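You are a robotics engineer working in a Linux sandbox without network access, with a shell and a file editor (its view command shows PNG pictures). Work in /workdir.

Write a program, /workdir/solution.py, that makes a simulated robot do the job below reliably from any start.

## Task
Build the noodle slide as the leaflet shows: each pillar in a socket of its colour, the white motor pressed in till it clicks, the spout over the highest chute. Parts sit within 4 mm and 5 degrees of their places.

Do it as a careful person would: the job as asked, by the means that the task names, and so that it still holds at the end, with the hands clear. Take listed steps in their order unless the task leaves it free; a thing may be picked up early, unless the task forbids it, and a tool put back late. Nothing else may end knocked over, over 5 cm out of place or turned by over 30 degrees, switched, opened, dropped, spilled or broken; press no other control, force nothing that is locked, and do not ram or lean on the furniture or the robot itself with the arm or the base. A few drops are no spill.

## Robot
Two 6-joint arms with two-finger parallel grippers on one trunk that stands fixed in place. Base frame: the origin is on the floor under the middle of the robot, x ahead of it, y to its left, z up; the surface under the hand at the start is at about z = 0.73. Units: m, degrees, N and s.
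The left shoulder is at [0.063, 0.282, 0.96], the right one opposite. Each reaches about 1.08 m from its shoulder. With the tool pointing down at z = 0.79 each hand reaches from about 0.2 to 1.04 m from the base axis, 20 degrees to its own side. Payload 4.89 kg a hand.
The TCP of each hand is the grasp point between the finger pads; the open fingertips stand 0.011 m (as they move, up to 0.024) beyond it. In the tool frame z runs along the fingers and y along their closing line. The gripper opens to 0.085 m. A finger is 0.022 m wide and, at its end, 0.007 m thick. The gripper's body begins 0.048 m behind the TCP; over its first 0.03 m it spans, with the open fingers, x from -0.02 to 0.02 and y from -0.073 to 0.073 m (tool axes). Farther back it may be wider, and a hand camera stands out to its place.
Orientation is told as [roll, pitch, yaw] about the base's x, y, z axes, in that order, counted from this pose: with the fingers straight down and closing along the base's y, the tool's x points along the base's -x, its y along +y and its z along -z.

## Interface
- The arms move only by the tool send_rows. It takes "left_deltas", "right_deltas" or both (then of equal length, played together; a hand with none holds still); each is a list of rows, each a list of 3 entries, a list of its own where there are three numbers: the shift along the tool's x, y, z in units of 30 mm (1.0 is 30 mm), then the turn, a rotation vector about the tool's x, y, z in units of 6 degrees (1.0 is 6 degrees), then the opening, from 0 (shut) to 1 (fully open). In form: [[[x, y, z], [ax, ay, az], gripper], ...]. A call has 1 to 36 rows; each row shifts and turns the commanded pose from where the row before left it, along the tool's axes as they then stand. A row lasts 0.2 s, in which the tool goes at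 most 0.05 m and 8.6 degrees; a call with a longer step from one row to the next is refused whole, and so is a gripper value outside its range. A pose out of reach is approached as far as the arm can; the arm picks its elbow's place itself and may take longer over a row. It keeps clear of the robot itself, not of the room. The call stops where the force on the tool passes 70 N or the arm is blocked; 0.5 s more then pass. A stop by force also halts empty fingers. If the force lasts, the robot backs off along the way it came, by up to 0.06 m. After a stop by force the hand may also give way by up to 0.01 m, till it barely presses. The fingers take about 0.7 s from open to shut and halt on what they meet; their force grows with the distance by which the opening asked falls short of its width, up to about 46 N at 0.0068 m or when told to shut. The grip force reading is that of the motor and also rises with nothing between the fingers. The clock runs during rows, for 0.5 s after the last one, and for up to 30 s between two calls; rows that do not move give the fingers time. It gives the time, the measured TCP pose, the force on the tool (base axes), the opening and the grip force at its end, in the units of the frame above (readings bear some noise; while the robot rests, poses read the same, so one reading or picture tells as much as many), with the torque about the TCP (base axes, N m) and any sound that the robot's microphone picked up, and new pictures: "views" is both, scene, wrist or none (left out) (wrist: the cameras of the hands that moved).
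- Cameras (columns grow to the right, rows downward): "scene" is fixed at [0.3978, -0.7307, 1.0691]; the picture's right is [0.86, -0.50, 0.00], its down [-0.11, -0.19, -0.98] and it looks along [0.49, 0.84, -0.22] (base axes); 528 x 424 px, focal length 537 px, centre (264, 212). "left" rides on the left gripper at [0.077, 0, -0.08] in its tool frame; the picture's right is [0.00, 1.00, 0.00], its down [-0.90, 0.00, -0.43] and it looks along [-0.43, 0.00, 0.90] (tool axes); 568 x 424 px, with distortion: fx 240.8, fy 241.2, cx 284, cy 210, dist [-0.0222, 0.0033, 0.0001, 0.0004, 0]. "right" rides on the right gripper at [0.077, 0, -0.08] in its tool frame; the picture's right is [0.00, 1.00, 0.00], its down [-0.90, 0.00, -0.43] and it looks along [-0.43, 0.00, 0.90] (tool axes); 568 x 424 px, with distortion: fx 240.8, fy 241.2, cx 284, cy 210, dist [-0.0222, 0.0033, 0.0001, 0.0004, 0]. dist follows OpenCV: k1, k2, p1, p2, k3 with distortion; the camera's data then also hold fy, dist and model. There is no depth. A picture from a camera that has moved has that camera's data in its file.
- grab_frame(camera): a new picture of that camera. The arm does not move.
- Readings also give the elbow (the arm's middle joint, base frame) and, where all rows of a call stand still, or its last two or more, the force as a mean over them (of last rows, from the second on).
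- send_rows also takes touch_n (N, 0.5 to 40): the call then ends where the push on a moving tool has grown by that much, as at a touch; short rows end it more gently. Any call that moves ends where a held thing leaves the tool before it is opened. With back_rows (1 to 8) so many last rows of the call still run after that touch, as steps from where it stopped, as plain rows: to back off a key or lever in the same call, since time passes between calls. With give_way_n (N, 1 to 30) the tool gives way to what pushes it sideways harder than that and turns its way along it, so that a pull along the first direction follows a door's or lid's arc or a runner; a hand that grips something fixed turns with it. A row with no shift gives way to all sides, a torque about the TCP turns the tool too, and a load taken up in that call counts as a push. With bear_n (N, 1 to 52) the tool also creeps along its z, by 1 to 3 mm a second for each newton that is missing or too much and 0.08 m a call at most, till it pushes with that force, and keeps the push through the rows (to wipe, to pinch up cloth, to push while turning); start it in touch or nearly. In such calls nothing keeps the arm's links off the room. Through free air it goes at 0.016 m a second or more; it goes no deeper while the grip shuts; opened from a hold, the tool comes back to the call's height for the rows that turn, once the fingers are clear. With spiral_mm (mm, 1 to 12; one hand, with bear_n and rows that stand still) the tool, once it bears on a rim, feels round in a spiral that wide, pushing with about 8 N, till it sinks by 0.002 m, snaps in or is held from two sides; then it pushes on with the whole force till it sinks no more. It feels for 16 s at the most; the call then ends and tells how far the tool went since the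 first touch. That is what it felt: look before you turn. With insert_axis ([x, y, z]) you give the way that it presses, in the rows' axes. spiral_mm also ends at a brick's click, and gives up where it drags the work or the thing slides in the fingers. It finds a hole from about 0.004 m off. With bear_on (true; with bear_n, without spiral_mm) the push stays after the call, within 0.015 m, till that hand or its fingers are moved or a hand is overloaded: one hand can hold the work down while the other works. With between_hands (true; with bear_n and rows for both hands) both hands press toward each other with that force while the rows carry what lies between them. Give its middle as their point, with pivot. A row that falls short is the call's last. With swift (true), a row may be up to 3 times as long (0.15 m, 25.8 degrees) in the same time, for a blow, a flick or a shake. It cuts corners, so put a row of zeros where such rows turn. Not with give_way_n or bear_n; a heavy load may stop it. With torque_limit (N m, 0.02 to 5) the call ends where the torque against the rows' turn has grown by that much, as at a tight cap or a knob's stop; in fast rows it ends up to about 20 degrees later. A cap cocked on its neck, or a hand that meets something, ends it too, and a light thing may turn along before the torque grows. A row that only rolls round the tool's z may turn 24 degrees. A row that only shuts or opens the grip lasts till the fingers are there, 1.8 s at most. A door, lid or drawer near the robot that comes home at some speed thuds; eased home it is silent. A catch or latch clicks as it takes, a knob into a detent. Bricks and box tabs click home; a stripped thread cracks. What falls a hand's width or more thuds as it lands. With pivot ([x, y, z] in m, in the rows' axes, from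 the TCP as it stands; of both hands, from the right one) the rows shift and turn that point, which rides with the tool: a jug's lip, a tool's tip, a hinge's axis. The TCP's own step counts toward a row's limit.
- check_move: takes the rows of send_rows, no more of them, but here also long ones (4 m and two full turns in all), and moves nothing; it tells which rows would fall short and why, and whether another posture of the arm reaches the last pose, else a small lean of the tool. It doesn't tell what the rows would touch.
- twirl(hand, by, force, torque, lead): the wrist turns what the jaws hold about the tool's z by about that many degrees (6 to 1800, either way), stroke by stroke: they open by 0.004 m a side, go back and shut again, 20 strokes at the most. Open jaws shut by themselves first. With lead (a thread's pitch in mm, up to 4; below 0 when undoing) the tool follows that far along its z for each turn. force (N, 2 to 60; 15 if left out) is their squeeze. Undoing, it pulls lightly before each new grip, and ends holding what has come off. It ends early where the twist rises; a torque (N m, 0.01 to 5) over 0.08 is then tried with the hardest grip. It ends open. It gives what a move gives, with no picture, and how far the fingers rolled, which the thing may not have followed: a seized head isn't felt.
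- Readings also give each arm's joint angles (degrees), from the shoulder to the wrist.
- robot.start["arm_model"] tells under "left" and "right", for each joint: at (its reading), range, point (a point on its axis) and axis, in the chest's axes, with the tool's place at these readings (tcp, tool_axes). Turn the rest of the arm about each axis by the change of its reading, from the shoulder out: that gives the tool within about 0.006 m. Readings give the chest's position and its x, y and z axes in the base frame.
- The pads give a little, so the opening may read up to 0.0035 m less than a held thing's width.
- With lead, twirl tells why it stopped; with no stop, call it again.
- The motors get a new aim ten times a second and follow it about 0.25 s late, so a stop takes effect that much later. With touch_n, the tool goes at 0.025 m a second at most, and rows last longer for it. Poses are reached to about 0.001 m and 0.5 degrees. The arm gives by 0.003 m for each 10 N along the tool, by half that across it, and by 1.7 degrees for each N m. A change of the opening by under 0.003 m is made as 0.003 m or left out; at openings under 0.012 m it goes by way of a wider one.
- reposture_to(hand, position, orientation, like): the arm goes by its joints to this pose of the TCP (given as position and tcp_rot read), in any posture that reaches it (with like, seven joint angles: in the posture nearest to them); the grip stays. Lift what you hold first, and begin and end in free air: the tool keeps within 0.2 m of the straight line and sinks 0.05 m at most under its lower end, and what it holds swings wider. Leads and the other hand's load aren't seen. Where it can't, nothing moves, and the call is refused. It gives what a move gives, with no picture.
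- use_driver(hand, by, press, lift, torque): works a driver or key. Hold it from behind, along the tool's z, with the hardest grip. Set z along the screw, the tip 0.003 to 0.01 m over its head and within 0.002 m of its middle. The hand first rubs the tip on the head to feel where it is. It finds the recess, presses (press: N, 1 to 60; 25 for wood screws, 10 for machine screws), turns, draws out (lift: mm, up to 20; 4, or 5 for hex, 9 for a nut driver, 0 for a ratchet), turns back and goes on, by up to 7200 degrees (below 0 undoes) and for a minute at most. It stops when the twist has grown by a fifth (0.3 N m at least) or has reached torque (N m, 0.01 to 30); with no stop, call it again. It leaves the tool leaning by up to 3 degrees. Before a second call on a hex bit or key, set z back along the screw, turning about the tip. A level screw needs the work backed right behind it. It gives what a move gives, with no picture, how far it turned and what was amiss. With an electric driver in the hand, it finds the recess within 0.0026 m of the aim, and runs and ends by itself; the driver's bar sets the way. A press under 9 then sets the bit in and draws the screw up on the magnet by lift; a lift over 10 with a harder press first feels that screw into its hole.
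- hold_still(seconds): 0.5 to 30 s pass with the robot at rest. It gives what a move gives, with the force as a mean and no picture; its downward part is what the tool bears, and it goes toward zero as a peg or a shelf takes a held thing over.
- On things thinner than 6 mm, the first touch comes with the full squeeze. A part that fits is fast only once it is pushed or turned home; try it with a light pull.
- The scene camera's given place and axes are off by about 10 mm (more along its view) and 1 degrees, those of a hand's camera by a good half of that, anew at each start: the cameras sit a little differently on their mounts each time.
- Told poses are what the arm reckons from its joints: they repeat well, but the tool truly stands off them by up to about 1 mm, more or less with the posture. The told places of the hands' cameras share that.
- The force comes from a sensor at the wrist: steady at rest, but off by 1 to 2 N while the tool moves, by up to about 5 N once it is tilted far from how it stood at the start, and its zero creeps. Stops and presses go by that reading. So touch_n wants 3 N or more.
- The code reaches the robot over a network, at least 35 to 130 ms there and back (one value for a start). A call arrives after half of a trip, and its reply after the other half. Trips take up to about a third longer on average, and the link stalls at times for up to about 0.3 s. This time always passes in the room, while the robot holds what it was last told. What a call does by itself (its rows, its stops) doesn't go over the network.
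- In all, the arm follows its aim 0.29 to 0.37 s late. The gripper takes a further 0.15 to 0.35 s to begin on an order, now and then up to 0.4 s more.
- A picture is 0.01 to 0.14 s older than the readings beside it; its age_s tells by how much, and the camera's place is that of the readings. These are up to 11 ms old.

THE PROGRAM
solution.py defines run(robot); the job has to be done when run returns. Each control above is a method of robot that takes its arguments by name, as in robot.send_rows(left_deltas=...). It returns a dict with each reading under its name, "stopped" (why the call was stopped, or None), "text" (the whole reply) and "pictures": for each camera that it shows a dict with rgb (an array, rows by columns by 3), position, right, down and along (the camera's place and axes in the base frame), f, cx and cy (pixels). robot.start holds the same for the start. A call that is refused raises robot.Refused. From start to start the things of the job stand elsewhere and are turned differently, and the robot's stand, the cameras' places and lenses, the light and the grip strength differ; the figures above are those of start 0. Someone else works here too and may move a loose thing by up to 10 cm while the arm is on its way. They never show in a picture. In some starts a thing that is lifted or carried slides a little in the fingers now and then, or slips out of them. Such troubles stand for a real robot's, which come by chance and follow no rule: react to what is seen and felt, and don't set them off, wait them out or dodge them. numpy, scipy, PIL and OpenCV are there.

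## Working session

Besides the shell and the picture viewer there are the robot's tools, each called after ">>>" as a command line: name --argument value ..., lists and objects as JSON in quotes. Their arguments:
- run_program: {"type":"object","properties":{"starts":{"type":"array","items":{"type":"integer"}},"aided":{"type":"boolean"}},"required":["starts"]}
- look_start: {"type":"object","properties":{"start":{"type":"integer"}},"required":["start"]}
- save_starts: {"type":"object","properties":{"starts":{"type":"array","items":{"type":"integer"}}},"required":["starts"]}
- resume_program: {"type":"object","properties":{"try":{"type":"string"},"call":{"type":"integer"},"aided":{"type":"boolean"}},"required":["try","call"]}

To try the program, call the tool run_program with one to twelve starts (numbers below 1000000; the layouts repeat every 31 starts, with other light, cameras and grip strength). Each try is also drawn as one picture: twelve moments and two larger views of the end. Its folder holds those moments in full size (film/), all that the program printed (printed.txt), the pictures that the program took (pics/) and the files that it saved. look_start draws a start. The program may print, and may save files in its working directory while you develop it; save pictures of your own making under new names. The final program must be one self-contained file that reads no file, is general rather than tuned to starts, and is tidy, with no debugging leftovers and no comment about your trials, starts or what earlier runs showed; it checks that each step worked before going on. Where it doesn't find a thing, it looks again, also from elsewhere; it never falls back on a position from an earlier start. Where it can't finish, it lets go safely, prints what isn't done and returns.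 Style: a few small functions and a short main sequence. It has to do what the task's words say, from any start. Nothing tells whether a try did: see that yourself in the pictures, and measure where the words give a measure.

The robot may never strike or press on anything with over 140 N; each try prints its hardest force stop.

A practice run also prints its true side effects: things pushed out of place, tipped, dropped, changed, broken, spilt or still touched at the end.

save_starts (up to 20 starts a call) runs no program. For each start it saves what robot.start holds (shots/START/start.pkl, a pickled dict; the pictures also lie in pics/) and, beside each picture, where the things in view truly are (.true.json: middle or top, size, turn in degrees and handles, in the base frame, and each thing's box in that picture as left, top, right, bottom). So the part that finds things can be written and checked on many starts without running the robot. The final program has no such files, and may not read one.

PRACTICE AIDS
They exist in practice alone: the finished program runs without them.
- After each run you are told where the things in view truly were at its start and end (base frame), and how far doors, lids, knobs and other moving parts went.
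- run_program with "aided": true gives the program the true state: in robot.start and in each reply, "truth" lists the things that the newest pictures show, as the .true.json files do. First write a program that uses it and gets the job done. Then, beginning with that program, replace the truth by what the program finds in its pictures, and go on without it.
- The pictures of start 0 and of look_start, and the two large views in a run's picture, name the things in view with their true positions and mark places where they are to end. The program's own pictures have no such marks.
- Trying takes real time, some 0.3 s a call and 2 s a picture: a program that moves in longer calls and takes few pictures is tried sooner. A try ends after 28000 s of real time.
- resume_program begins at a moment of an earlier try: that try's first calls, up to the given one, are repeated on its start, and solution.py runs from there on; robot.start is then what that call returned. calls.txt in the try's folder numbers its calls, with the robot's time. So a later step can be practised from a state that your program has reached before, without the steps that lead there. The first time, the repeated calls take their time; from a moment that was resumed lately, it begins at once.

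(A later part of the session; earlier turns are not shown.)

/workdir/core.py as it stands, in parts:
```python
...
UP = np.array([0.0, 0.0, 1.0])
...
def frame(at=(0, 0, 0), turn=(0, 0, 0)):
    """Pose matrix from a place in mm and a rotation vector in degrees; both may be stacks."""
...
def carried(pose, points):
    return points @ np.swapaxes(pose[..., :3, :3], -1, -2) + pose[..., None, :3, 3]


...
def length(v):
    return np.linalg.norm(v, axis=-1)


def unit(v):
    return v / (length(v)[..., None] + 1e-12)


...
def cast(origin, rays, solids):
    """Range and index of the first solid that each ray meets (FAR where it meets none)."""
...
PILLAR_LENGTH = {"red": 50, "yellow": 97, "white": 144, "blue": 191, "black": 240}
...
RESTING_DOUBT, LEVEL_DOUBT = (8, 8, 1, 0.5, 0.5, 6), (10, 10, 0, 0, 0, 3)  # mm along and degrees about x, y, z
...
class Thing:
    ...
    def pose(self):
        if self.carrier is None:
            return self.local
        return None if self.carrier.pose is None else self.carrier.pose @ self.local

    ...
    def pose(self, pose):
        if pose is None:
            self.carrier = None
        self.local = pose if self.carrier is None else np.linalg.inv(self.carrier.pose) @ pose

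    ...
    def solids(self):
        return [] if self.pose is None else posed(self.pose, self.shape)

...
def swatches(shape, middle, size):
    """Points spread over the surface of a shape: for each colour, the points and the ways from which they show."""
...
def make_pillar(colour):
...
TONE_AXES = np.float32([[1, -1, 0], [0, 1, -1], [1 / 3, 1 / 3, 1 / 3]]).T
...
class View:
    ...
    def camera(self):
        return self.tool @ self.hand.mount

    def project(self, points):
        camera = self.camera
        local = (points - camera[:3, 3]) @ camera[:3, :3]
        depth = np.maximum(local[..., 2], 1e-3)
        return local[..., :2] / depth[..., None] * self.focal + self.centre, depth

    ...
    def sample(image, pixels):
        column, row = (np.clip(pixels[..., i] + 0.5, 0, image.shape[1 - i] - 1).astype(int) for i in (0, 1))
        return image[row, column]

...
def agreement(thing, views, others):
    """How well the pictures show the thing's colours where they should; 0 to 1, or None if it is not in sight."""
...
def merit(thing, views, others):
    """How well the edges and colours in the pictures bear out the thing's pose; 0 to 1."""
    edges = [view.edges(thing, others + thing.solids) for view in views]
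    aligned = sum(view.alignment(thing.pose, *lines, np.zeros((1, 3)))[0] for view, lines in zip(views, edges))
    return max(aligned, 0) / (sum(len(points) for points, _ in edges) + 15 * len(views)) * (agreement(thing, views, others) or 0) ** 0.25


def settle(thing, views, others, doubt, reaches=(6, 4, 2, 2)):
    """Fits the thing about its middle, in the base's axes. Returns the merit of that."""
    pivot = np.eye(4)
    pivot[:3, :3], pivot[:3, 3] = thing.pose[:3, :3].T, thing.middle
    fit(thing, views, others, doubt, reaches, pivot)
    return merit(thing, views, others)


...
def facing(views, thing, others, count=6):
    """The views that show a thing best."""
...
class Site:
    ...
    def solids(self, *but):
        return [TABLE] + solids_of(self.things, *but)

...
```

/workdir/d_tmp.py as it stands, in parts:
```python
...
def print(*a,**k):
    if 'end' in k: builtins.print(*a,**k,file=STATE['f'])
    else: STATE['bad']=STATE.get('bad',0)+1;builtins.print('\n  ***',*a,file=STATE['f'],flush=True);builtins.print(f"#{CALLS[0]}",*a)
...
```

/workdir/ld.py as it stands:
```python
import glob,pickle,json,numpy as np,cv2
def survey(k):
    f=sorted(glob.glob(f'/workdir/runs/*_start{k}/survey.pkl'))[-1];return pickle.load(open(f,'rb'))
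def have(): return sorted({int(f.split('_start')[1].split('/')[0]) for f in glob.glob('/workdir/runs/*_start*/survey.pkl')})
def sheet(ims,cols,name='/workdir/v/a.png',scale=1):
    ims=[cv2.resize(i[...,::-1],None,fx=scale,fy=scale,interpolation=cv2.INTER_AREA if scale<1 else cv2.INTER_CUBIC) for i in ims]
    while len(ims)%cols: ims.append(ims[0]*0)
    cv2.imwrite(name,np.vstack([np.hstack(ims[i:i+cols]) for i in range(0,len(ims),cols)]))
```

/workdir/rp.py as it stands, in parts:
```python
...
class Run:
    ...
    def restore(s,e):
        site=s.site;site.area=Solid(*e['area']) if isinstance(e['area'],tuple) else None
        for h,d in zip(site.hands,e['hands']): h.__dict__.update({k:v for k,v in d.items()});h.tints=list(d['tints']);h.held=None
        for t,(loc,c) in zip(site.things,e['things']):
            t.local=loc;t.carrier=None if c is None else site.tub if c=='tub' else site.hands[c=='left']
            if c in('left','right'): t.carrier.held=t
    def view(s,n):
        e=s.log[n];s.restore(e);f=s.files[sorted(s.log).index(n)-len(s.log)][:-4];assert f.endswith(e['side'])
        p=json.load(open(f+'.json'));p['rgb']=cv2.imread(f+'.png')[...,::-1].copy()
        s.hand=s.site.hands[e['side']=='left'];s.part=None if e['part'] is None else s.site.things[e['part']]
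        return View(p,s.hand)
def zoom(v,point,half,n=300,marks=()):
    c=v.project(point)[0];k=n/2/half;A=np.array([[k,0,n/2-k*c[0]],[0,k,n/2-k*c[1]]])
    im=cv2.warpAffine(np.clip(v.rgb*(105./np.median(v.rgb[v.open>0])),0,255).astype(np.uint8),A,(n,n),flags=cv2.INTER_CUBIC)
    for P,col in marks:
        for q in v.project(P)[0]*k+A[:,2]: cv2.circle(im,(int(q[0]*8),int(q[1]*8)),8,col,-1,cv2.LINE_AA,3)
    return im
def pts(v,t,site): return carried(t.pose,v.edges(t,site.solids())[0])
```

```bash
cd /workdir && for k in 21 22; do echo "=== $k"; head -1 runs/019_start$k/log.txt; tail -n 32 runs/019_start$k/log.txt | cut -c1-600; echo; done; cat rp.py px.py
```

```text
=== 21
tub78 lea48 bla44 blu50 blu48 whi52 whi50 yel48 yel46 dis67 red43 red38 chu57 chu56 chu57 chu55 ris50 ris49 mot49 bas55 spo36 pil71 chu40 
#220 499s white pillar r7/7 [ 824.  -335.4  807.6]  ght#223:67/0.2/0d f6:1.6 ght#227:63/0.3/0d f30:0.2 hold#232:62/0.6/0.0d w24.1 
    put hold#234:62/0.2/-0.1d tub:78/0.2 f14:5.8 tub:76/0.4 ted#243:62/0.6/0d miss0.6/0.3 
#243 550s white pillar r7/7 [ 747.4 -215.2  807.4]  ght#245:70/0.6/0d f6:0.8 ght#248:63/0.2/0d f30:0.9 hold#253:55/0.7/-0.0d w23.8 
    put hold#255:44/0.2/0.0d tub:76/0.6 f14:5.7 tub:75/0.2 ted#263:58/1.2/0d miss1.2/0.3 
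#263 590s chute l0/0 [729.5 314.9 768.3]  ght#266:59/0.6/0d f6:0.7 ght#270:56/0.2/0d f30:0.2 hold#275:49/0.4/-0.0d w41.6 
    put hold#277:37/0.3/0.0d tub:71/0.2 f14:5.7 tub:71/0.3 ted#285:53/0.9/0d miss0.9/0.2 
#285 636s blue pillar r15/15 [ 824.2 -395.4  831.2]  ght#288:70/0.4/0d f6:0.3 ght#292:67/0.1/0d f30:0.7 hold#295:61/0.3/0.1d w23.8 
    put hold#297:56/0.4/-0.0d tub:72/0.7 f14:5.8 tub:69/0.3 ted#305:63/0.7/0d miss0.7/0.3 
#305 681s blue pillar r7/7 [ 823.6 -215.1  830.9]  ght#307:61/0.3/0d f6:1.2 ght#311:61/0.2/0d f30:0.4 hold#316:59/0.6/-0.3d w24.1 
    put hold#318:53/0.4/-0.0d tub:70/0.3 f14:6.2 tub:65/0.0 ted#323:51/1.2/0d miss1.2/0.2 
#323 719s chute l0/0 [659.5 316.4 768.6]  ght#326:59/0.3/0d f6:0.3 ght#328:54/0.1/0d f30:0.5 hold#331:44/0.1/0.0d w41.6 
    put hold#333:41/0.0/-0.0d tub:62/0.6 f14:6.0 tub:69/0.7 ted#341:51/0.9/0d miss0.9/0.2 
#341 762s riser r22/22 [ 747.8 -395.3  798.6]  ght#345:64/0.5/0d f6:0.8 ght#349:61/0.7/0d f30:0.4 hold#354:57/0.6/0.4d w27.7 
    put hold#356:47/0.1/-0.0d tub:54/0.4 mot:63/0.1 f14:5.6 tub:48/0.6 mot:69/0.3 ted#361:54/0.7/1d miss0.7/0.7 
#361 804s riser r7/7 [ 747.7 -275.4  798.5]  ght#363:70/0.6/0d f6:1.1 ght#367:67/0.4/0d f30:0.5 hold#372:62/0.7/-0.2d w27.7 
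    put hold#374:45/0.4/-0.3d tub:57/0.6 ris:53/0.7 f14:6.1 tub:56/0.1 ris:42/0.6 ted#382:59/0.5/0d miss0.5/0.0 
#382 843s spout r40/50 [ 516.5 -328.7  740.6]  ght#384:63/0.7/0d f6:0.8 ght#388:61/0.3/0d f30:0.5 hold#393:51/0.2/0.1d w27.7 
    put hold#395:39/0.1/0.1d bla:46/3.6 hold#398:39/0.3/0.1d bla:39/0.5 f14:24.8 bear12 [-0.6  0.6 -0.1] F [ 0.1 -0.3  6.7] hold#409:46/0.3/-0.5d hold#411:42/0.1/0.3d bla:48/0.7 f14:24.6 bear12 [-0.7 -6.   0.2] F [ 0.6 -0.5  7.4] hold#420:50/0.3/-0.7d 
  *** spout: it does not go in

    put hold#423:43/0.3/0.8d bla:47/0.1 f14:24.6 bear12 [-1.1  0.6  0. ] F [ 0.4 -0.8  7.8] hold#434:47/0.2/-0.2d hold#436:43/0.2/0.7d bla:46/0.1 f14:24.7 bear12 [-0.9 -5.4  0.1] F [ 0.  -0.3  7.1] hold#447:49/0.1/0.0d 
  *** spout: it does not go in

    put SLID#450:38/1.8/2.6d bla:46/0.2 hold#453:39/0.3/0.5d bla:42/1.0 f14:24.9 bear12 [-1.5  0.6  0. ] F [ 0.3 -1.   7.4] hold#464:52/0.3/-1.1d hold#466:42/0.3/0.8d bla:46/0.8 f14:24.7 bear12 [-0.8 -5.6  0.3] F [ 0.4 -0.6  7.3] SLID#477:53/4.5/2.3d 
  *** spout: it does not go in

    put hold#480:39/0.1/0.2d tub:56/0.4 ris:53/0.1 f14:5.6 tub:66/0.3 ris:59/0.1 ted#488:30/0.7/0d miss0.7/0.2 
#488 1178s black pillar r1/0 [ 821.4 -273.3  855.5]  ght#491:63/4.1/0d f6:0.8 ght#494:63/0.9/0d f30:0.1 hold#499:57/1.3/0.5d w24.1 
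    put hold#501:50/0.5/0.1d tub:55/0.7 f14:3.3 tub:51/0.5 ted#506:47/1.8/0d miss1.8/0.2 
#506 1218s dish r0/0 [ 644.3 -459.1  748.5]  ght#509:76/0.2/0d f6:0.6 ght#512:74/0.3/0d f30:0.4 hold#517:66/0.1/0.1d w55.4 
    put hold#519:64/0.1/0.1d tub:50/0.3 bla:55/1.8 f14:3.9 tub:44/0.5 bla:47/1.9 ted#527:73/1.3/0d miss1.3/0.1 
  *** cpu 118 real 2086 MB 226

=== 22
tub76 lea58 bla43 blu47 blu47 whi45 whi45 yel48 yel45 dis65 red50 red34 chu54 chu57 chu51 chu53 ris51 ris50 mot51 bas48 spo38 pil65 chu40 
    put hold#206:41/1.1/0.1d tub:79/0.2 f14:5.2 tub:76/0.2 ted#212:51/0.4/0d miss0.4/0.5 
#212 488s chute l0/0 [728.5 448.1 768.7]  ght#215:56/0.2/0d f6:0.3 ght#217:53/0.2/0d f30:0.8 hold#222:44/0.3/-0.1d w41.5 
    put hold#224:45/0.0/-0.1d tub:73/0.8 f14:5.6 tub:73/0.2 ted#233:58/0.9/0d miss0.9/0.2 
#233 534s white pillar r7/7 [ 731.9 -200.1  807.4]  ght#236:63/0.7/1d f6:1.2 ght#238:62/0.4/0d f30:0.7 hold#243:59/0.8/-0.7d w24.0 
    put hold#245:46/0.2/-0.2d tub:64/0.8 f14:6.0 tub:71/0.3 ted#254:36/1.5/1d miss1.5/0.6 
#254 581s white pillar l0/0 [652.4 -82.7 807.4]  ght#258:63/0.4/0d f6:0.6 ght#262:59/0.2/0d f30:0.6 hold#265:45/0.4/0.1d w24.0 
    put hold#267:51/0.1/-0.0d tub:75/0.5 f14:5.7 tub:74/0.2 ted#275:60/1.2/0d miss1.2/0.3 
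#275 626s chute l0/0 [659.2 439.1 769.2]  ght#278:58/0.5/0d f6:1.0 ght#282:54/0.2/0d f30:0.5 hold#287:45/2.4/0.5d w41.5 
    put hold#289:50/0.3/0.2d tub:68/0.3 f14:5.6 tub:71/0.2 ted#299:60/1.2/0d miss1.2/0.1 
#299 670s blue pillar l22/22 [ 733.7 -259.9  831.2]  ght#302:63/0.3/0d f6:0.1 ght#306:61/0.1/0d f30:1.2 hold#310:59/0.5/-0.2d w24.0 
    put hold#312:58/0.3/-0.1d tub:63/0.3 f14:5.8 tub:63/0.2 ted#321:64/1.0/0d miss1.0/0.4 
#321 714s blue pillar l7/7 [728.3 -80.  831.2]  ght#323:59/0.4/0d f6:1.2 ght#327:56/0.4/0d f30:0.6 hold#332:46/0.3/0.1d w24.0 
    put hold#334:53/0.1/-0.0d tub:62/0.4 f14:5.6 tub:61/0.9 ted#343:64/0.4/0d miss0.4/0.4 
#343 756s chute l0/0 [589.8 430.  768.9]  ght#346:56/0.3/0d f6:0.8 ght#350:53/0.2/0d f30:0.7 hold#355:45/0.5/-0.0d w41.5 
    put hold#357:49/0.1/-0.0d tub:49/0.6 f14:6.0 tub:52/0.2 ted#364:49/1.1/0d miss1.1/0.1 
#364 795s riser l22/22 [ 657.7 -262.7  798.8]  ght#367:57/0.4/0d f6:0.5 ght#371:48/0.3/0d f30:0.9 hold#375:45/1.1/0.7d w28.1 
    put hold#377:43/0.7/-0.4d tub:62/0.3 mot:65/0.2 f14:5.7 tub:61/0.5 mot:62/0.4 ted#386:56/1.1/1d miss1.1/0.6 
#386 842s riser l0/0 [ 654.1 -142.4  798.6]  ght#388:64/0.2/0d f6:0.4 ght#392:61/0.4/0d f30:1.6 hold#397:54/1.2/-0.7d w28.1 
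    put hold#399:43/0.2/0.2d tub:62/0.2 ris:54/0.6 f14:6.3 tub:59/0.6 ris:42/0.4 ted#408:56/0.8/0d miss0.8/0.2 
#408 888s spout r50/40 [482.8  11.1 740.2] STATION ght#412:57/0.8/0d f6:0.3 ght#416:52/0.3/0d 
  !#420 stopped in row 9 (right hand): the held thing left the tool; the commanded pose is now the measured one F [ 0.3  1.5 -0.2] w 0.0 f30:7.7 
  *** spout: it has left the fingers

#448 993s spout r50/40 [494.1   2.8 740.4] STATION ght#452:57/0.3/0d f6:0.3 ght#455:51/0.2/0d f30:0.2 hold#459:44/0.5/-0.8d w27.6 
    put hold#461:35/0.3/-0.4d bla:48/0.5 f14:8.4 f20:7.9 bla:58/0.3 ted#472:47/1.8/3d miss1.8/2.5 
#472 1088s spout l15/15 [ 716.5 -116.1  982.8]  ght#476:63/0.8/0d f6:0.7 ght#480:55/0.8/0d f30:0.5 hold#484:55/2.1/-1.6d w28.1 
    put hold#486:46/0.4/-0.5d tub:60/0.7 ris:61/0.6 f14:5.4 tub:51/0.6 ris:69/0.4 ted#495:56/0.9/1d miss0.9/0.6 
#495 1135s black pillar r7/7 [ 730.1 -140.   855.3]  ght#499:60/1.1/1d f6:0.8 ght#503:58/0.8/0d f30:0.2 hold#508:48/1.1/-0.2d w23.6 
    put hold#510:40/1.3/0.2d tub:61/0.7 f14:4.6 tub:59/0.2 ted#518:44/1.9/0d miss1.9/0.3 
#518 1184s dish r7/7 [ 635.2 -326.4  748.4]  ght#521:72/0.7/0d f6:0.6 ght#525:71/0.4/0d f30:0.6 hold#528:67/0.4/-0.2d w55.6 
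    put hold#530:66/0.2/0.2d tub:60/0.1 bla:56/1.1 f14:3.8 tub:59/0.5 bla:44/3.2 ted#537:69/3.0/0d miss3.0/0.4 
  *** cpu 176 real 1953 MB 290

"""replay: site state and view at a picture of a logged run"""
from core import *
import pickle,json,glob,sys,time
from ld import sheet
from t10 import overlay
np.set_printoptions(precision=2,suppress=True,linewidth=190)
class Rob:
    class Refused(Exception): pass
class Run:
    def __init__(s,name):
        s.dir=glob.glob(f'/workdir/runs/{name}')[0];D=pickle.load(open(s.dir+'/log.pkl','rb'));s.log={e['n']:e for e in D['log']};s.start=D['start'];s.marks=D['marks']
        s.files=sorted(glob.glob(s.dir+'/pics/*.png'),key=lambda f:int(f.split('/')[-1].split('_')[0]));r=Rob();r.start=s.start;s.site=Site(r)
    def restore(s,e):
        site=s.site;site.area=Solid(*e['area']) if isinstance(e['area'],tuple) else None
        for h,d in zip(site.hands,e['hands']): h.__dict__.update({k:v for k,v in d.items()});h.tints=list(d['tints']);h.held=None
        for t,(loc,c) in zip(site.things,e['things']):
            t.local=loc;t.carrier=None if c is None else site.tub if c=='tub' else site.hands[c=='left']
            if c in('left','right'): t.carrier.held=t
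    def view(s,n):
        e=s.log[n];s.restore(e);f=s.files[sorted(s.log).index(n)-len(s.log)][:-4];assert f.endswith(e['side'])
        p=json.load(open(f+'.json'));p['rgb']=cv2.imread(f+'.png')[...,::-1].copy()
        s.hand=s.site.hands[e['side']=='left'];s.part=None if e['part'] is None else s.site.things[e['part']]
        return View(p,s.hand)
def zoom(v,point,half,n=300,marks=()):
    c=v.project(point)[0];k=n/2/half;A=np.array([[k,0,n/2-k*c[0]],[0,k,n/2-k*c[1]]])
    im=cv2.warpAffine(np.clip(v.rgb*(105./np.median(v.rgb[v.open>0])),0,255).astype(np.uint8),A,(n,n),flags=cv2.INTER_CUBIC)
    for P,col in marks:
        for q in v.project(P)[0]*k+A[:,2]: cv2.circle(im,(int(q[0]*8),int(q[1]*8)),8,col,-1,cv2.LINE_AA,3)
    return im
def pts(v,t,site): return carried(t.pose,v.edges(t,site.solids())[0])
"""px.py cols run:call,call ...: sheet of a run's pictures by call number (no log.pkl needed)"""
from ld import *
import sys
ims=[]
for a in sys.argv[2:]:
    run,ns=a.split(':');F=sorted(glob.glob(f'runs/{run}/pics/*.png'),key=lambda f:int(f.split('/')[-1].split('_')[0]))
    C=[int(l.split()[0]) for l in open(f'runs/{run}/calls.txt') if 'grab_frame' in l]
    for n in ns.split(','):
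        im=cv2.imread(F[C.index(int(n))-len(C)])[...,::-1];ims.append(np.clip(im*(110/np.median(im)),0,255).astype(np.uint8))
sheet(ims,int(sys.argv[1]),scale=.7)
```

View /workdir/runs/019_start20/film.png

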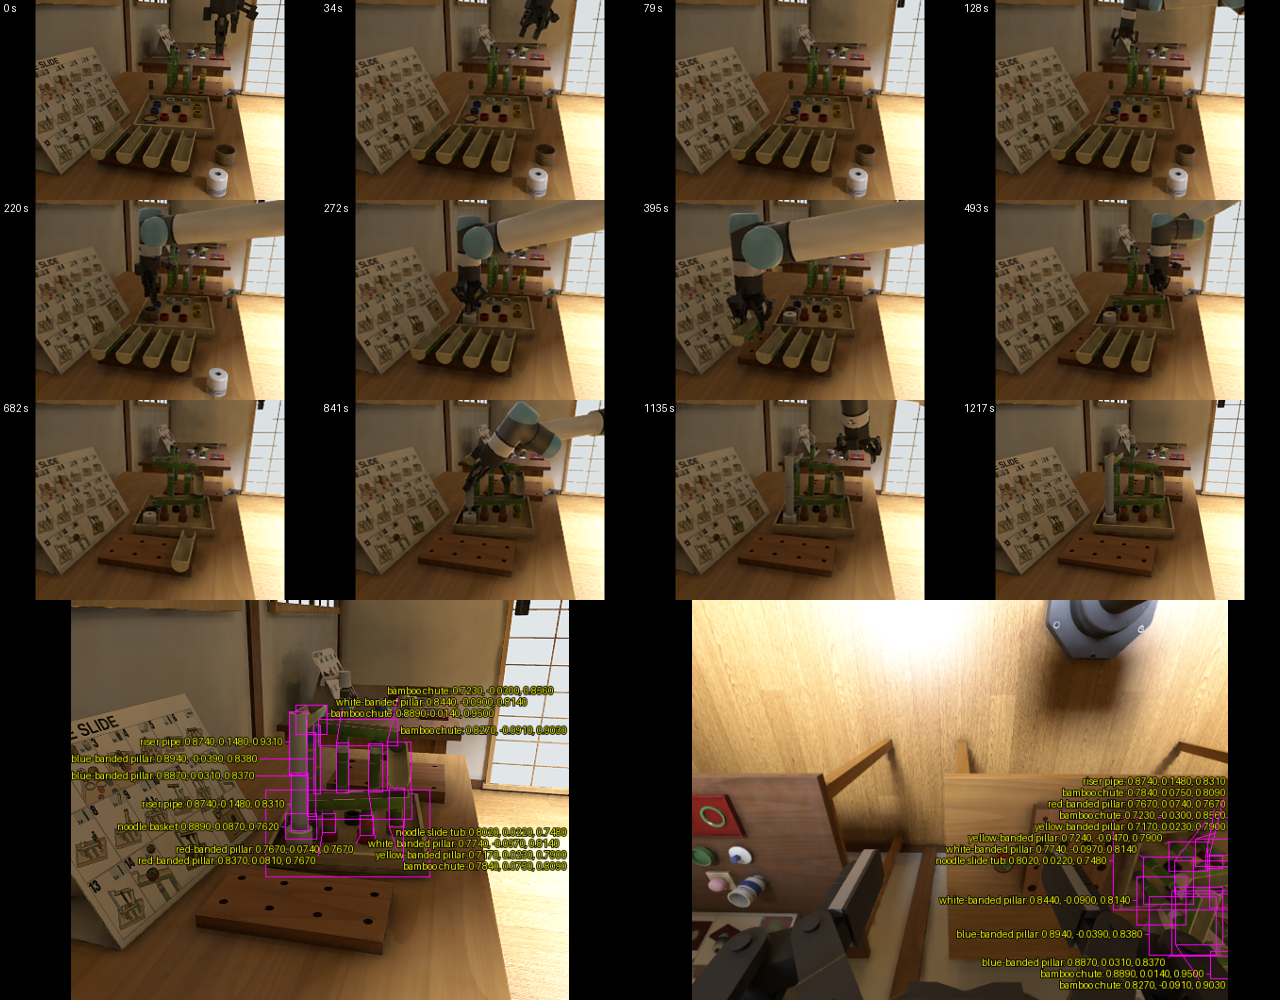

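```bash
cd /workdir && cat > t44.py <<'E'
from rp import *
ims=[]
for a in sys.argv[1:]:
    run,ns=a.split(':');R=Run(run)
    for n in map(int,ns.split(',')):
        v=R.view(n);t=R.part;s=R.site
        if t.pose is None: continue
        b=s.kit['black'][0]
        m=[(pts(v,t,s),(255,0,0))]+([(pts(v,b,s),(0,255,255))] if b.pose is not None else [])
        ims+= [zoom(v,t.centre,70,330),zoom(v,t.centre,70,330,m)]
        print(n,t.name,'merit %.2f agree %.2f'%(merit(t,[v],s.solids(t)),agreement(t,[v],s.solids(t)) or 0))
sheet(ims,4)
E
python t44.py 019_start20:422,433,439,442,444 019_start21:398,409,411
```

```text
422 spout merit 0.31 agree 0.44
433 spout merit 0.28 agree 0.64
439 spout merit 0.05 agree 0.60
442 spout merit 0.29 agree 0.35
444 spout merit 0.27 agree 0.36
398 spout merit 0.39 agree 0.61
409 spout merit 0.45 agree 0.68
411 spout merit 0.41 agree 0.59
```

View /workdir/v/a.png

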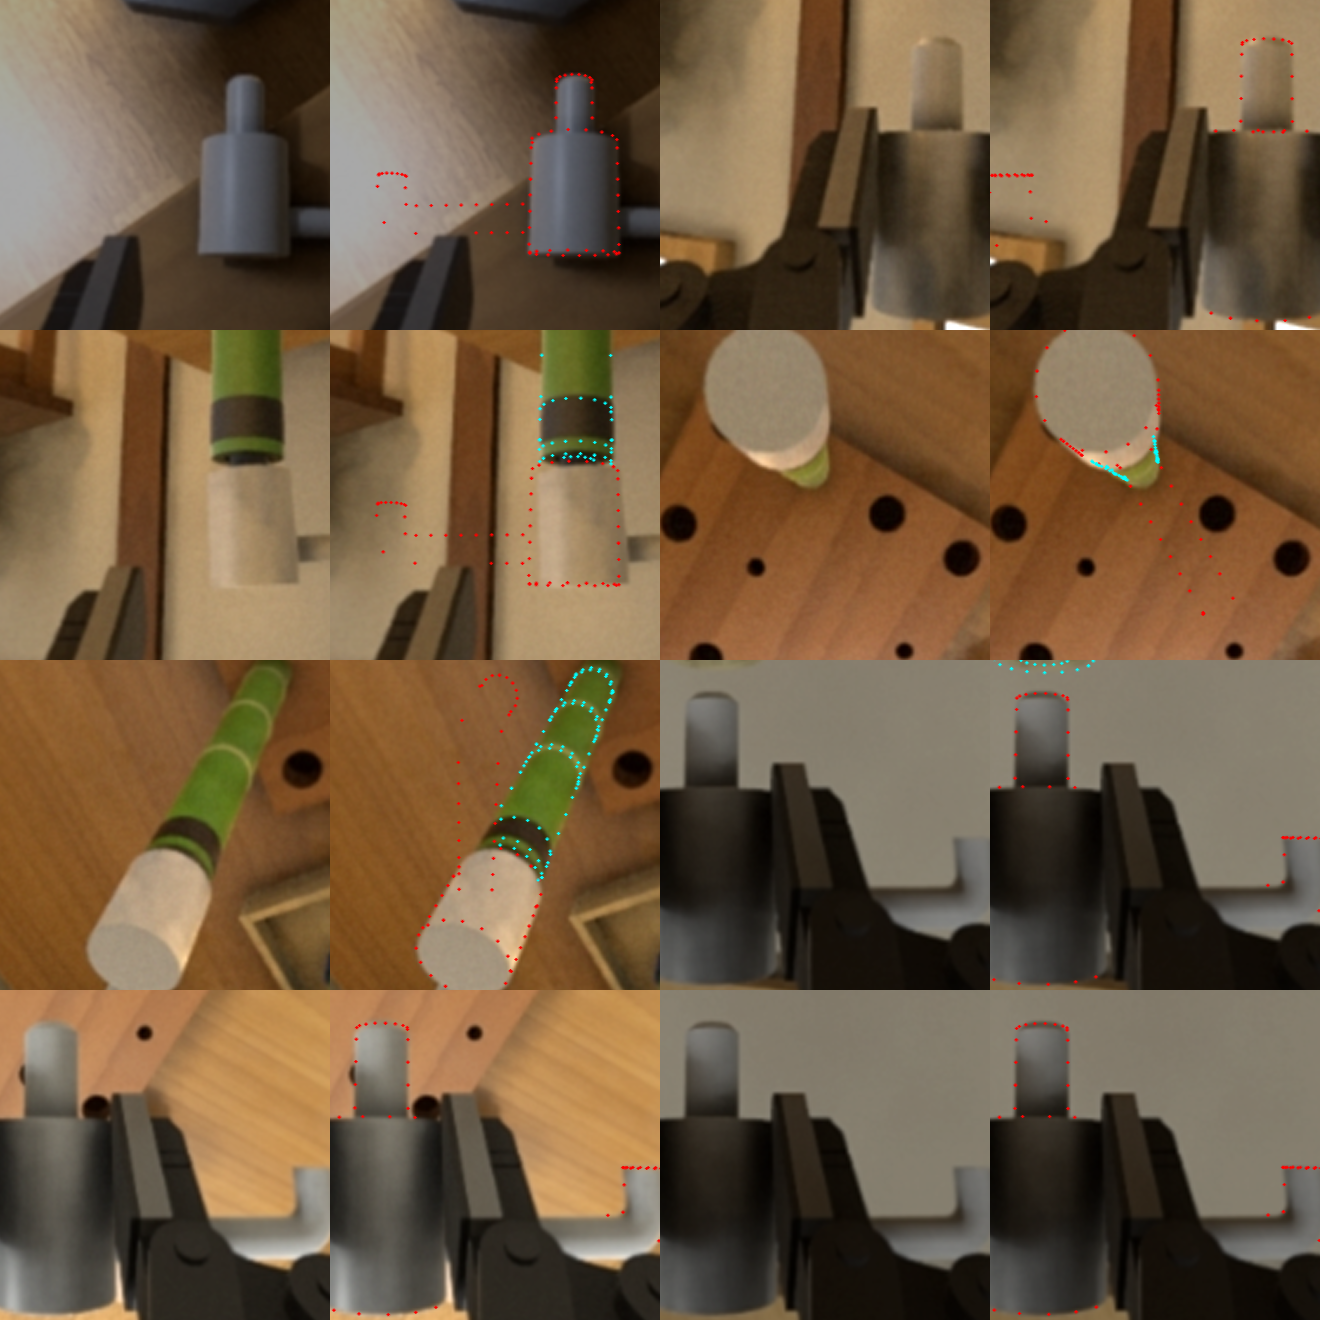

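```bash
cd /workdir && cat t43.py; cat > t45.py <<'E'
from rp import *
R=Run('019_start20');ns=[n for n in sorted(R.log) if n<58]
V=[R.view(n) for n in ns]
R.view(422);s=R.site;t=R.part;wrong=t.pose.copy()
R.restore(R.marks[58]);print(t.centre,t.pose[:3,:3])
oth=s.solids(t)
for v in V: v.hand.mount=s.hands[v.hand.side=='left'].mount
t.pose=wrong;F=facing(V,t,oth);print('wrong',merit(t,F,oth),agreement(t,F,oth))
t.pose=wrong@frame(turn=(0,0,180))@frame(turn=(0,0,0));
for sp in (164,180,196):
    t.pose=wrong@frame(turn=(0,0,sp));F=facing(V,t,oth);print(sp,settle(t,F,oth,RESTING_DOUBT),agreement(t,F,oth),t.centre)
ims=[]
for v in F:
    ims+=[zoom(v,t.centre,60,300)]
for v in F:
    c=v.project(t.centre)[0];k=300/2/60;A=np.array([[k,0,150-k*c[0]],[0,k,150-k*c[1]]])
    ims+=[np.dstack([cv2.warpAffine(v.colours[x],A,(300,300)) for x in ('cream','white','black')])]
sheet(ims,6,scale=.7)
E
python t45.py
```

```text
"""re-run detection on the survey pictures of any run: t43.py run [kinds]"""
from rp import *
from mock import Mock
def load(run,count=None):
    d=f'runs/{run}/';site=Site(Mock(0));L=pickle.load(open(d+'lay.pkl','rb'))
    F=sorted(glob.glob(d+'pics/*.png'),key=lambda f:int(f.split('/')[-1].split('_')[0]))
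    C=[int(l.split()[0]) for l in open(d+'calls.txt') if 'grab_frame' in l];first=int(re.search(r'\n#(\d+) ',open(d+'log.txt').read())[1]);V=[]
    for n,f in zip(C,F[-len(C):]):
        if n>first: break
        p=json.load(open(f[:-4]+'.json'));p['rgb']=cv2.imread(f)[...,::-1].copy();h=site.hands['left' in f]
        cam=np.eye(4);cam[:3]=np.array([p[k] for k in('right','down','along','position')]).T;h.pose=cam@np.linalg.inv(CAMERA_MOUNT);h.width=.085;V.append(View(p,h))
    site.tub.pose=L[0][1]
    for h in site.hands*2: site.calibrate(h,V)
    return site,V,L
if __name__=='__main__':
  for run in sys.argv[2:]:
    site,V,L=load(run);kind=sys.argv[1]
    for t,(n,p) in zip(site.things,L):
        if kind not in n and t is not site.tub: t.pose=p
    t0=time.time();T=site.kit[kind];search(T,V,site.solids(),False)
    print(run,len(V),[(t.pose[:3,3]*1e3,round(angle(t.pose[:3,2],UP)),round(t.merit,2)) for t in T if t.pose is not None],round(time.time()-t0))
[ 0.54 -0.34  0.74] [[-0.58  0.08  0.81]
 [-0.81  0.11 -0.58]
 [-0.14 -0.99  0.  ]]
wrong 0.17980854113197067 0.4079029678336592
164 0.3433393928333154 0.4008620051794302 [ 0.57 -0.3   0.74]
180 0.2652767343887463 0.3906221930112827 [ 0.57 -0.3   0.75]
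196 0.20180257139583432 0.3299956305642034 [ 0.57 -0.3   0.75]
```

View /workdir/v/a.png

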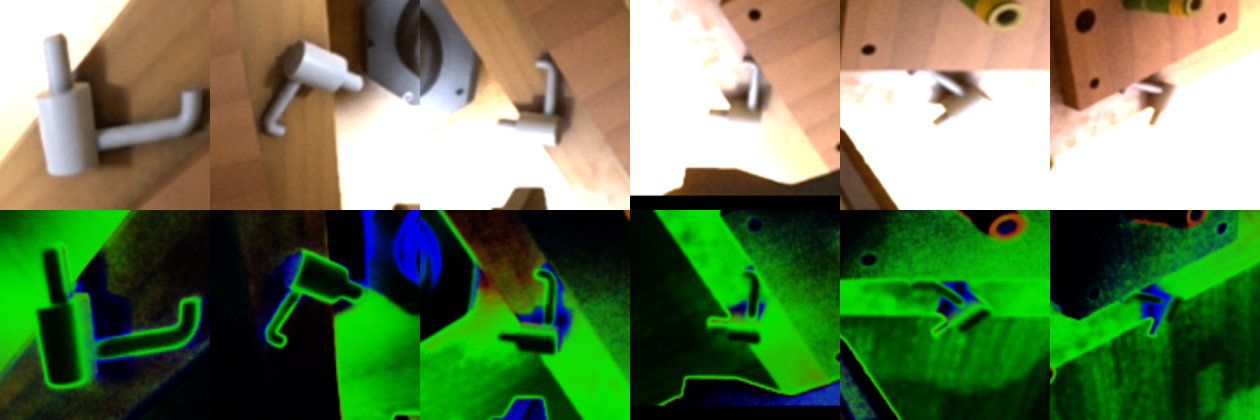

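```bash
cd /workdir && ls runs/*/log.pkl | wc -l; cat > t46.py <<'E'
from rp import *
rows=[]
for d in sorted(glob.glob('runs/01[59]_*/log.pkl')):
    name=d.split('/')[1]
    try: R=Run(name);first=min(R.marks)
    except Exception as e: print(name,'skip');continue
    V=[R.view(n) for n in sorted(R.log) if n<=first]
    R.restore(R.marks[first]);s=R.site
    if name=='019_start20':
        t=s.kit['spout'][0];t.pose=t.pose@frame(turn=(0,0,164));settle(t,facing(V,t,s.solids(t)),s.solids(t),RESTING_DOUBT)
    out=name
    for kind,col in(('spout','white'),('motor','white'),('riser','white'),('blue','blue')):
        t=s.kit[kind][0];oth=s.solids(t);T=[]
        for v in facing(V,t,oth,4):
            P=carried(t.pose,t.swatches[col][:,0]);eye=v.camera[:3,3];reach,idx=cast(eye,unit(P-eye),t.solids+oth);px=v.project(P)[0]
            ok=(abs(reach-length(P-eye))<.002)&(v.sample(v.open,px)>0)
            tones=np.log(v.rgb+np.float32(6))@TONE_AXES;tones[...,:2]-=np.median(np.vstack(v.hand.tints[:9]),0)[:2]
            light=np.where(v.open,tones[...,2],np.median(tones[v.open>0,2]));light=cv2.medianBlur((40*light[::4,::4]).astype(np.uint8),41);tones[...,2]-=cv2.resize(light,v.open.shape[::-1])/np.float32(40)
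            T.append(v.sample(tones,px[ok]))
        T=np.vstack(T);out+=f" | {kind[:3]} {np.median(T,0)} ag{agreement(t,facing(V,t,oth),oth):.2f}"
    print(out,flush=True)
E
python t46.py
```

```text
34
015_start0 | spo [-0.19 -0.38  0.24] ag0.69 | mot [-0.12 -0.29  0.32] ag0.58 | ris [-0.2  -0.32  0.23] ag0.55 | blu [-0.44 -0.71 -0.14] ag0.53
015_start11 | spo [-0.12 -0.34  0.1 ] ag0.64 | mot [-0.06 -0.25  0.17] ag0.38 | ris [-0.18 -0.32  0.27] ag0.55 | blu [-0.58 -0.82 -0.16] ag0.66
015_start12 | spo [-0.17 -0.35  0.25] ag0.71 | mot [-0.07 -0.2   0.07] ag0.33 | ris [-0.2  -0.32  0.04] ag0.54 | blu [-0.25 -0.62 -0.31] ag0.47
015_start14 | spo [-0.18 -0.34  0.07] ag0.60 | mot [-0.08 -0.26  0.27] ag0.35 | ris [-0.13 -0.24  0.17] ag0.48 | blu [-0.45 -0.67 -0.09] ag0.64
015_start15 | spo [-0.19 -0.4   0.33] ag0.69 | mot [-0.14 -0.31  0.17] ag0.53 | ris [-0.18 -0.3   0.14] ag0.55 | blu [-0.57 -0.84 -0.19] ag0.59
015_start2 | spo [-0.16 -0.33  0.15] ag0.55 | mot [-0.11 -0.23  0.12] ag0.35 | ris [-0.14 -0.15  0.04] ag0.39 | blu [-0.47 -0.73 -0.35] ag0.57
015_start29 | spo [-0.18 -0.36  0.24] ag0.68 | mot [-0.15 -0.3   0.22] ag0.52 | ris [-0.17 -0.29  0.27] ag0.59 | blu [-0.56 -0.79 -0.35] ag0.69
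015_start6 | spo [-0.17 -0.4   0.24] ag0.78 | mot [-0.06 -0.23  0.29] ag0.27 | ris [-0.14 -0.26  0.18] ag0.47 | blu [-0.39 -0.67 -0.27] ag0.64
019_start20 | spo [-0.23 -0.55  0.32] ag0.40 | mot [-0.17 -0.4   0.29] ag0.56 | ris [-0.15 -0.34  0.29] ag0.57 | blu [-0.4  -0.75 -0.02] ag0.55
019_start21 | spo [-0.1  -0.33  0.21] ag0.63 | mot [-0.08 -0.27  0.27] ag0.37 | ris [-0.11 -0.24  0.24] ag0.47 | blu [-0.42 -0.74 -0.21] ag0.67
019_start22 | spo [-0.22 -0.44  0.13] ag0.62 | mot [-0.12 -0.34  0.24] ag0.50 | ris [-0.2  -0.34  0.09] ag0.65 | blu [-0.43 -0.79 -0.25] ag0.52
019_start24 | spo [-0.2  -0.4  -0.19] ag0.58 | mot [-0.1  -0.25  0.18] ag0.34 | ris [-0.18 -0.24 -0.02] ag0.53 | blu [-0.41 -0.73 -0.3 ] ag0.55
019_start25 | spo [-0.16 -0.3   0.12] ag0.58 | mot [-0.12 -0.3   0.25] ag0.48 | ris [-0.17 -0.19  0.2 ] ag0.45 | blu [-0.36 -0.61 -0.13] ag0.58
019_start33 | spo [-0.19 -0.37  0.21] ag0.69 | mot [-0.16 -0.28  0.21] ag0.48 | ris [-0.19 -0.25  0.18] ag0.58 | blu [-0.54 -0.76 -0.05] ag0.66
019_start43 | spo [-0.15 -0.32  0.2 ] ag0.64 | mot [-0.09 -0.22  0.13] ag0.28 | ris [-0.18 -0.31  0.32] ag0.60 | blu [-0.39 -0.64 -0.31] ag0.59
019_start61 | spo [-0.2  -0.36  0.17] ag0.73 | mot [-0.12 -0.24  0.2 ] ag0.35 | ris [-0.13 -0.18  0.2 ] ag0.42 | blu [-0.47 -0.72 -0.15] ag0.53
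```

```bash
cd /workdir && cat > t47.py <<'E'
from rp import *
ims=[]
for a in sys.argv[1:]:
    run,ns=a.split(':');R=Run(run)
    for n in map(int,ns.split(',')):
        v=R.view(n);t=R.part;s=R.site
        b=s.kit['black'][0];top=carried(b.pose,.24*UP)[0]
        m=[(pts(v,t,s),(255,0,0)),(pts(v,b,s),(0,255,255))]
        ims+= [zoom(v,top,60,330,m),zoom(v,b.centre,180,330,m)]
        print(n,'top',top*1e3,'foot',b.pose[:3,3]*1e3,'cam',v.camera[:3,3]*1e3,v.project(top)[0])
        T=[x for x in R.log[n]['truth'] if 'black' in x['name']]
        if T: print(T[0]['centre'],T[0]['tilt'])
sheet(ims,4)
E
python t47.py 019_start21:395,398,409,411,420,423,491,494
```

```text
395 top [ 822.91 -275.79  975.48] foot [ 825.46 -274.42  735.5 ] cam [ 703.01 -225.42 1029.65] [283.78 174.24]
398 top [ 819.95 -273.78  975.46] foot [ 822.5  -272.41  735.48] cam [ 699.89 -222.17 1011.85] [281.7  204.17]
409 top [ 819.45 -273.63  975.46] foot [ 822.01 -272.27  735.47] cam [ 821.09 -273.27 1204.5 ] [283.83 157.79]
411 top [ 819.45 -273.63  975.46] foot [ 822.01 -272.27  735.47] cam [ 699.84 -222.93 1029.27] [282.23 174.31]
420 top [ 820.14 -273.94  975.46] foot [ 822.69 -272.57  735.48] cam [ 820.26 -273.75 1205.73] [283.24 158.46]
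423 top [ 820.14 -273.94  975.46] foot [ 822.69 -272.57  735.48] cam [ 699.59 -221.94 1031.14] [280.38 176.55]
491 top [ 820.09 -273.96  975.46] foot [ 822.64 -272.59  735.48] cam [ 739.28 -272.2  1092.48] [280.94 247.42]
494 top [ 822.91 -275.43  975.3 ] foot [ 827.14 -274.78  735.34] cam [ 741.47 -272.93 1032.71] [278.06 337.84]
```

View /workdir/v/a.png

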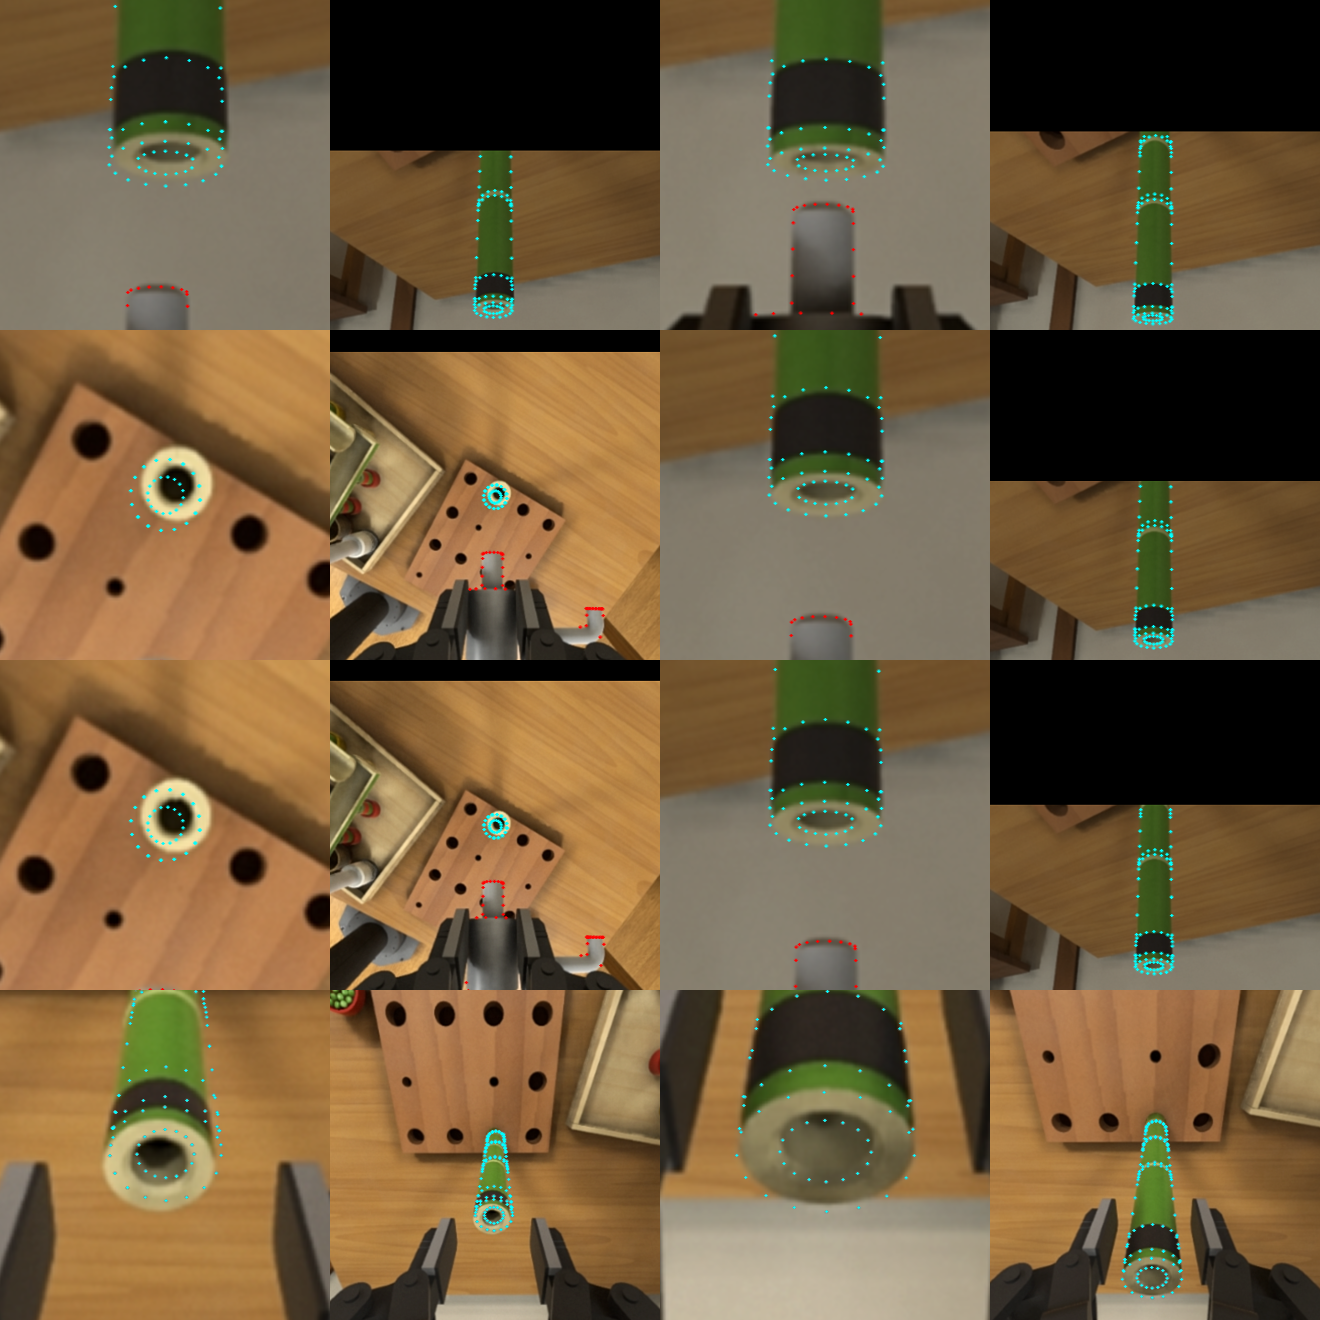

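```bash
cd /workdir && cat > t48.py <<'E'
from rp import *
import core
for name in ('019_start21','019_start33','019_start24','019_start25','019_start22'):
    R=Run(name);first=min(R.marks);V=[R.view(n) for n in sorted(R.log) if n<=first]
    R.restore(R.marks[first]);s=R.site
    for col,Ls in(('black',(236,237,238,239,240,241)),('blue',(189,190,191,192,193))):
        b=s.kit[col][0];oth=s.solids(b);F=facing(V,b,oth,8);out=[]
        for L in Ls:
            old=core.PILLAR_LENGTH[col];core.PILLAR_LENGTH[col]=L;t=make_pillar(col);core.PILLAR_LENGTH[col]=old
            p=b.pose.copy();p[2,3]=.735;t.pose=p
            out.append('%d:%.3f'%(L,settle(t,F,oth,(3,3,0,.7,.7,0))))
        print(name,col,*out,flush=True)
E
python t48.py
```

```text
019_start21 black 236:0.493 237:0.499 238:0.501 239:0.484 240:0.466 241:0.433
019_start21 blue 189:0.525 190:0.554 191:0.571 192:0.557 193:0.540
019_start33 black 236:0.434 237:0.455 238:0.473 239:0.461 240:0.437 241:0.394
019_start33 blue 189:0.532 190:0.561 191:0.576 192:0.569 193:0.542
019_start24 black 236:0.453 237:0.449 238:0.451 239:0.448 240:0.432 241:0.396
019_start24 blue 189:0.403 190:0.440 191:0.449 192:0.447 193:0.425
019_start25 black 236:0.399 237:0.400 238:0.408 239:0.407 240:0.390 241:0.367
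019_start25 blue 189:0.485 190:0.500 191:0.518 192:0.519 193:0.504
019_start22 black 236:0.440 237:0.467 238:0.480 239:0.463 240:0.443 241:0.390
019_start22 blue 189:0.442 190:0.467 191:0.488 192:0.483 193:0.441
```

```bash
cd /workdir && cat ed.py && cat t16.py && cat mock.py && cat pl.sh det.sh && cat t19.py
```

```text
def sub(f,*pairs):
    s=open('/workdir/'+f).read()
    for a,b in zip(pairs[::2],pairs[1::2]):
        assert s.count(a)==1,(f,s.count(a),a);s=s.replace(a,b)
    open('/workdir/'+f,'w').write(s)
def cut(f,a,b,new):
    s=open('/workdir/'+f).read();i=s.index(a);j=s.index(b,i) if b else len(s)
    open('/workdir/'+f,'w').write(s[:i]+new+s[j:])
from mock import *
from t19 import data,glob,truth_things,survey
def layout(k):
    L=pickle.load(open(f'v/lay{k}.pkl','rb'));f=glob.glob(f'/workdir/runs/*_start{k}/survey2.pkl')
    TT=truth_things(pickle.load(open(f[-1],'rb'))['start'] if f else survey(k)['start'])
    return setup(k,[(t.name,t.pose) for t in TT]+[(n,p) for n,p in L if n not in {t.name for t in TT}])
if __name__=='__main__':
  for k in map(int,sys.argv[1:]):
    t0=time.time();o=dry(layout(k),True);print(k,*[x for x in o if 'FAIL' in x or '>' in x or 'NOWAY' in x or '/6' in x or '(' in x],round(time.time()-t0),flush=True)
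"""kinematic stand-in for planning tests"""
from core import *
import pickle,time,sys
np.set_printoptions(precision=2,suppress=True,linewidth=170)
class Mock:
    class Refused(Exception): pass
    def __init__(s,k): s.start=pickle.load(open(f'/workdir/shots/{k}/start.pkl','rb'))
def setup(k,things):
    site=Site(Mock(k));pool={}
    for n,p in things: pool.setdefault(n,[]).append(p)
    for t in site.things: t.pose=pool[t.name].pop(0)
    site.mark_area()
    return site
def bring(site,part,seat,depth=0):
    o=''
    for n in range(12):
        M=next_move(site,part,seat)
        if M is None:
            th,st=in_the_way(site,part,seat);o+='{'+th.name[:3]+bring(site,th,st)+'}';continue
        hand=M.hand;a=part.pose@M.grip;tilt=lambda T:round(angle(T[:3,2],-UP));target=M.target
        o+=('~' if M.slack<.01 else '')+f'{hand.side[0]}{tilt(a)}/{tilt(M.tool)}'+('' if target.final else '>'+(target.bases[0].name[:7] if target.bases else 'table')+'>')
        hand.pose=shifted(a,(part.depth+LIFT)*UP);part.pose=hand.pose@np.linalg.inv(M.grip);hand.held=part;part.ride(hand);hand.width=M.width
        try: route(hand.arm,hand.pose,shifted(M.tool,(part.depth+LIFT)*UP),hand.hull(),site.obstacles(hand),site.dice)
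        except Trouble: o+='[NOWAY]'
        hand.held=None;part.ride(None);part.pose=M.tool@np.linalg.inv(M.grip)
        if target is seat: return o
def dry(site,verbose=False):
    out=[]
    for part,seat in leaflet_steps(site):
        t0=time.time()
        try: o=bring(site,part,seat)
        except Trouble: o='FAIL';part.pose=seat.pose
        part.ride(site.tub);dt=time.time()-t0
        out.append(part.name[:3]+':'+o+(f'({dt:.0f}s)' if dt>10 else ''))
    return out
export OMP_NUM_THREADS=1 OPENBLAS_NUM_THREADS=1; python build.py -
(python t16.py 0 1 2 3 4 5 6 7 8 > o1.txt 2>&1 & python t16.py 9 10 12 13 17 19 23 29 30 > o2.txt 2>&1; wait); cat o1.txt o2.txt
export OMP_NUM_THREADS=1 OPENBLAS_NUM_THREADS=1; python build.py -
(python t19.py 0 1 2 3 4 5 6 7 8 > o1.txt 2>&1 & python t19.py 9 10 12 13 17 19 23 29 30 > o2.txt 2>&1; wait); cat o1.txt o2.txt
"""offline detection on saved surveys: t19.py k k ... (n prefix = new survey)"""
from t17 import *
from t14 import cal
from mock import Mock
import core
def data(k):
    if glob.glob(f'/workdir/runs/*_start{k}/survey2.pkl'):
        D,V=load2(k);return V[:20],truth_things(D['start']),D['start']
    V,T=cal(k);return V,T,survey(k)['start']
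def detect(k):
    V,T,st=data(k);site=Site(Mock(0));site.tub.pose=[t for t in T if t.name=='tub'][0].pose
    t0=time.process_time();site.take_stock(V,site.kit);site.find_racks(V)
    D=dict(start=st,things=[(t.name,t.pose) for t in site.things])
    E=errs(D);bad=[e for e in E if '--' in e or '/' in e and int(e.split('/')[1][:-1])>4 or int(e[3:].split('/')[0])>4]
    print(k,'BAD',bad,*[f"{t.name[:3]}{int(t.merit*100) if t.pose is not None else '--'}" for t in site.things if t.pose is None or t.merit<.33],'cpu',round(time.process_time()-t0),flush=True)
    pickle.dump(D['things'],open(f'v/lay{k}.pkl','wb'))
    return site,V,T
if __name__=='__main__':
    for k in map(int,sys.argv[1:]): detect(k)
```

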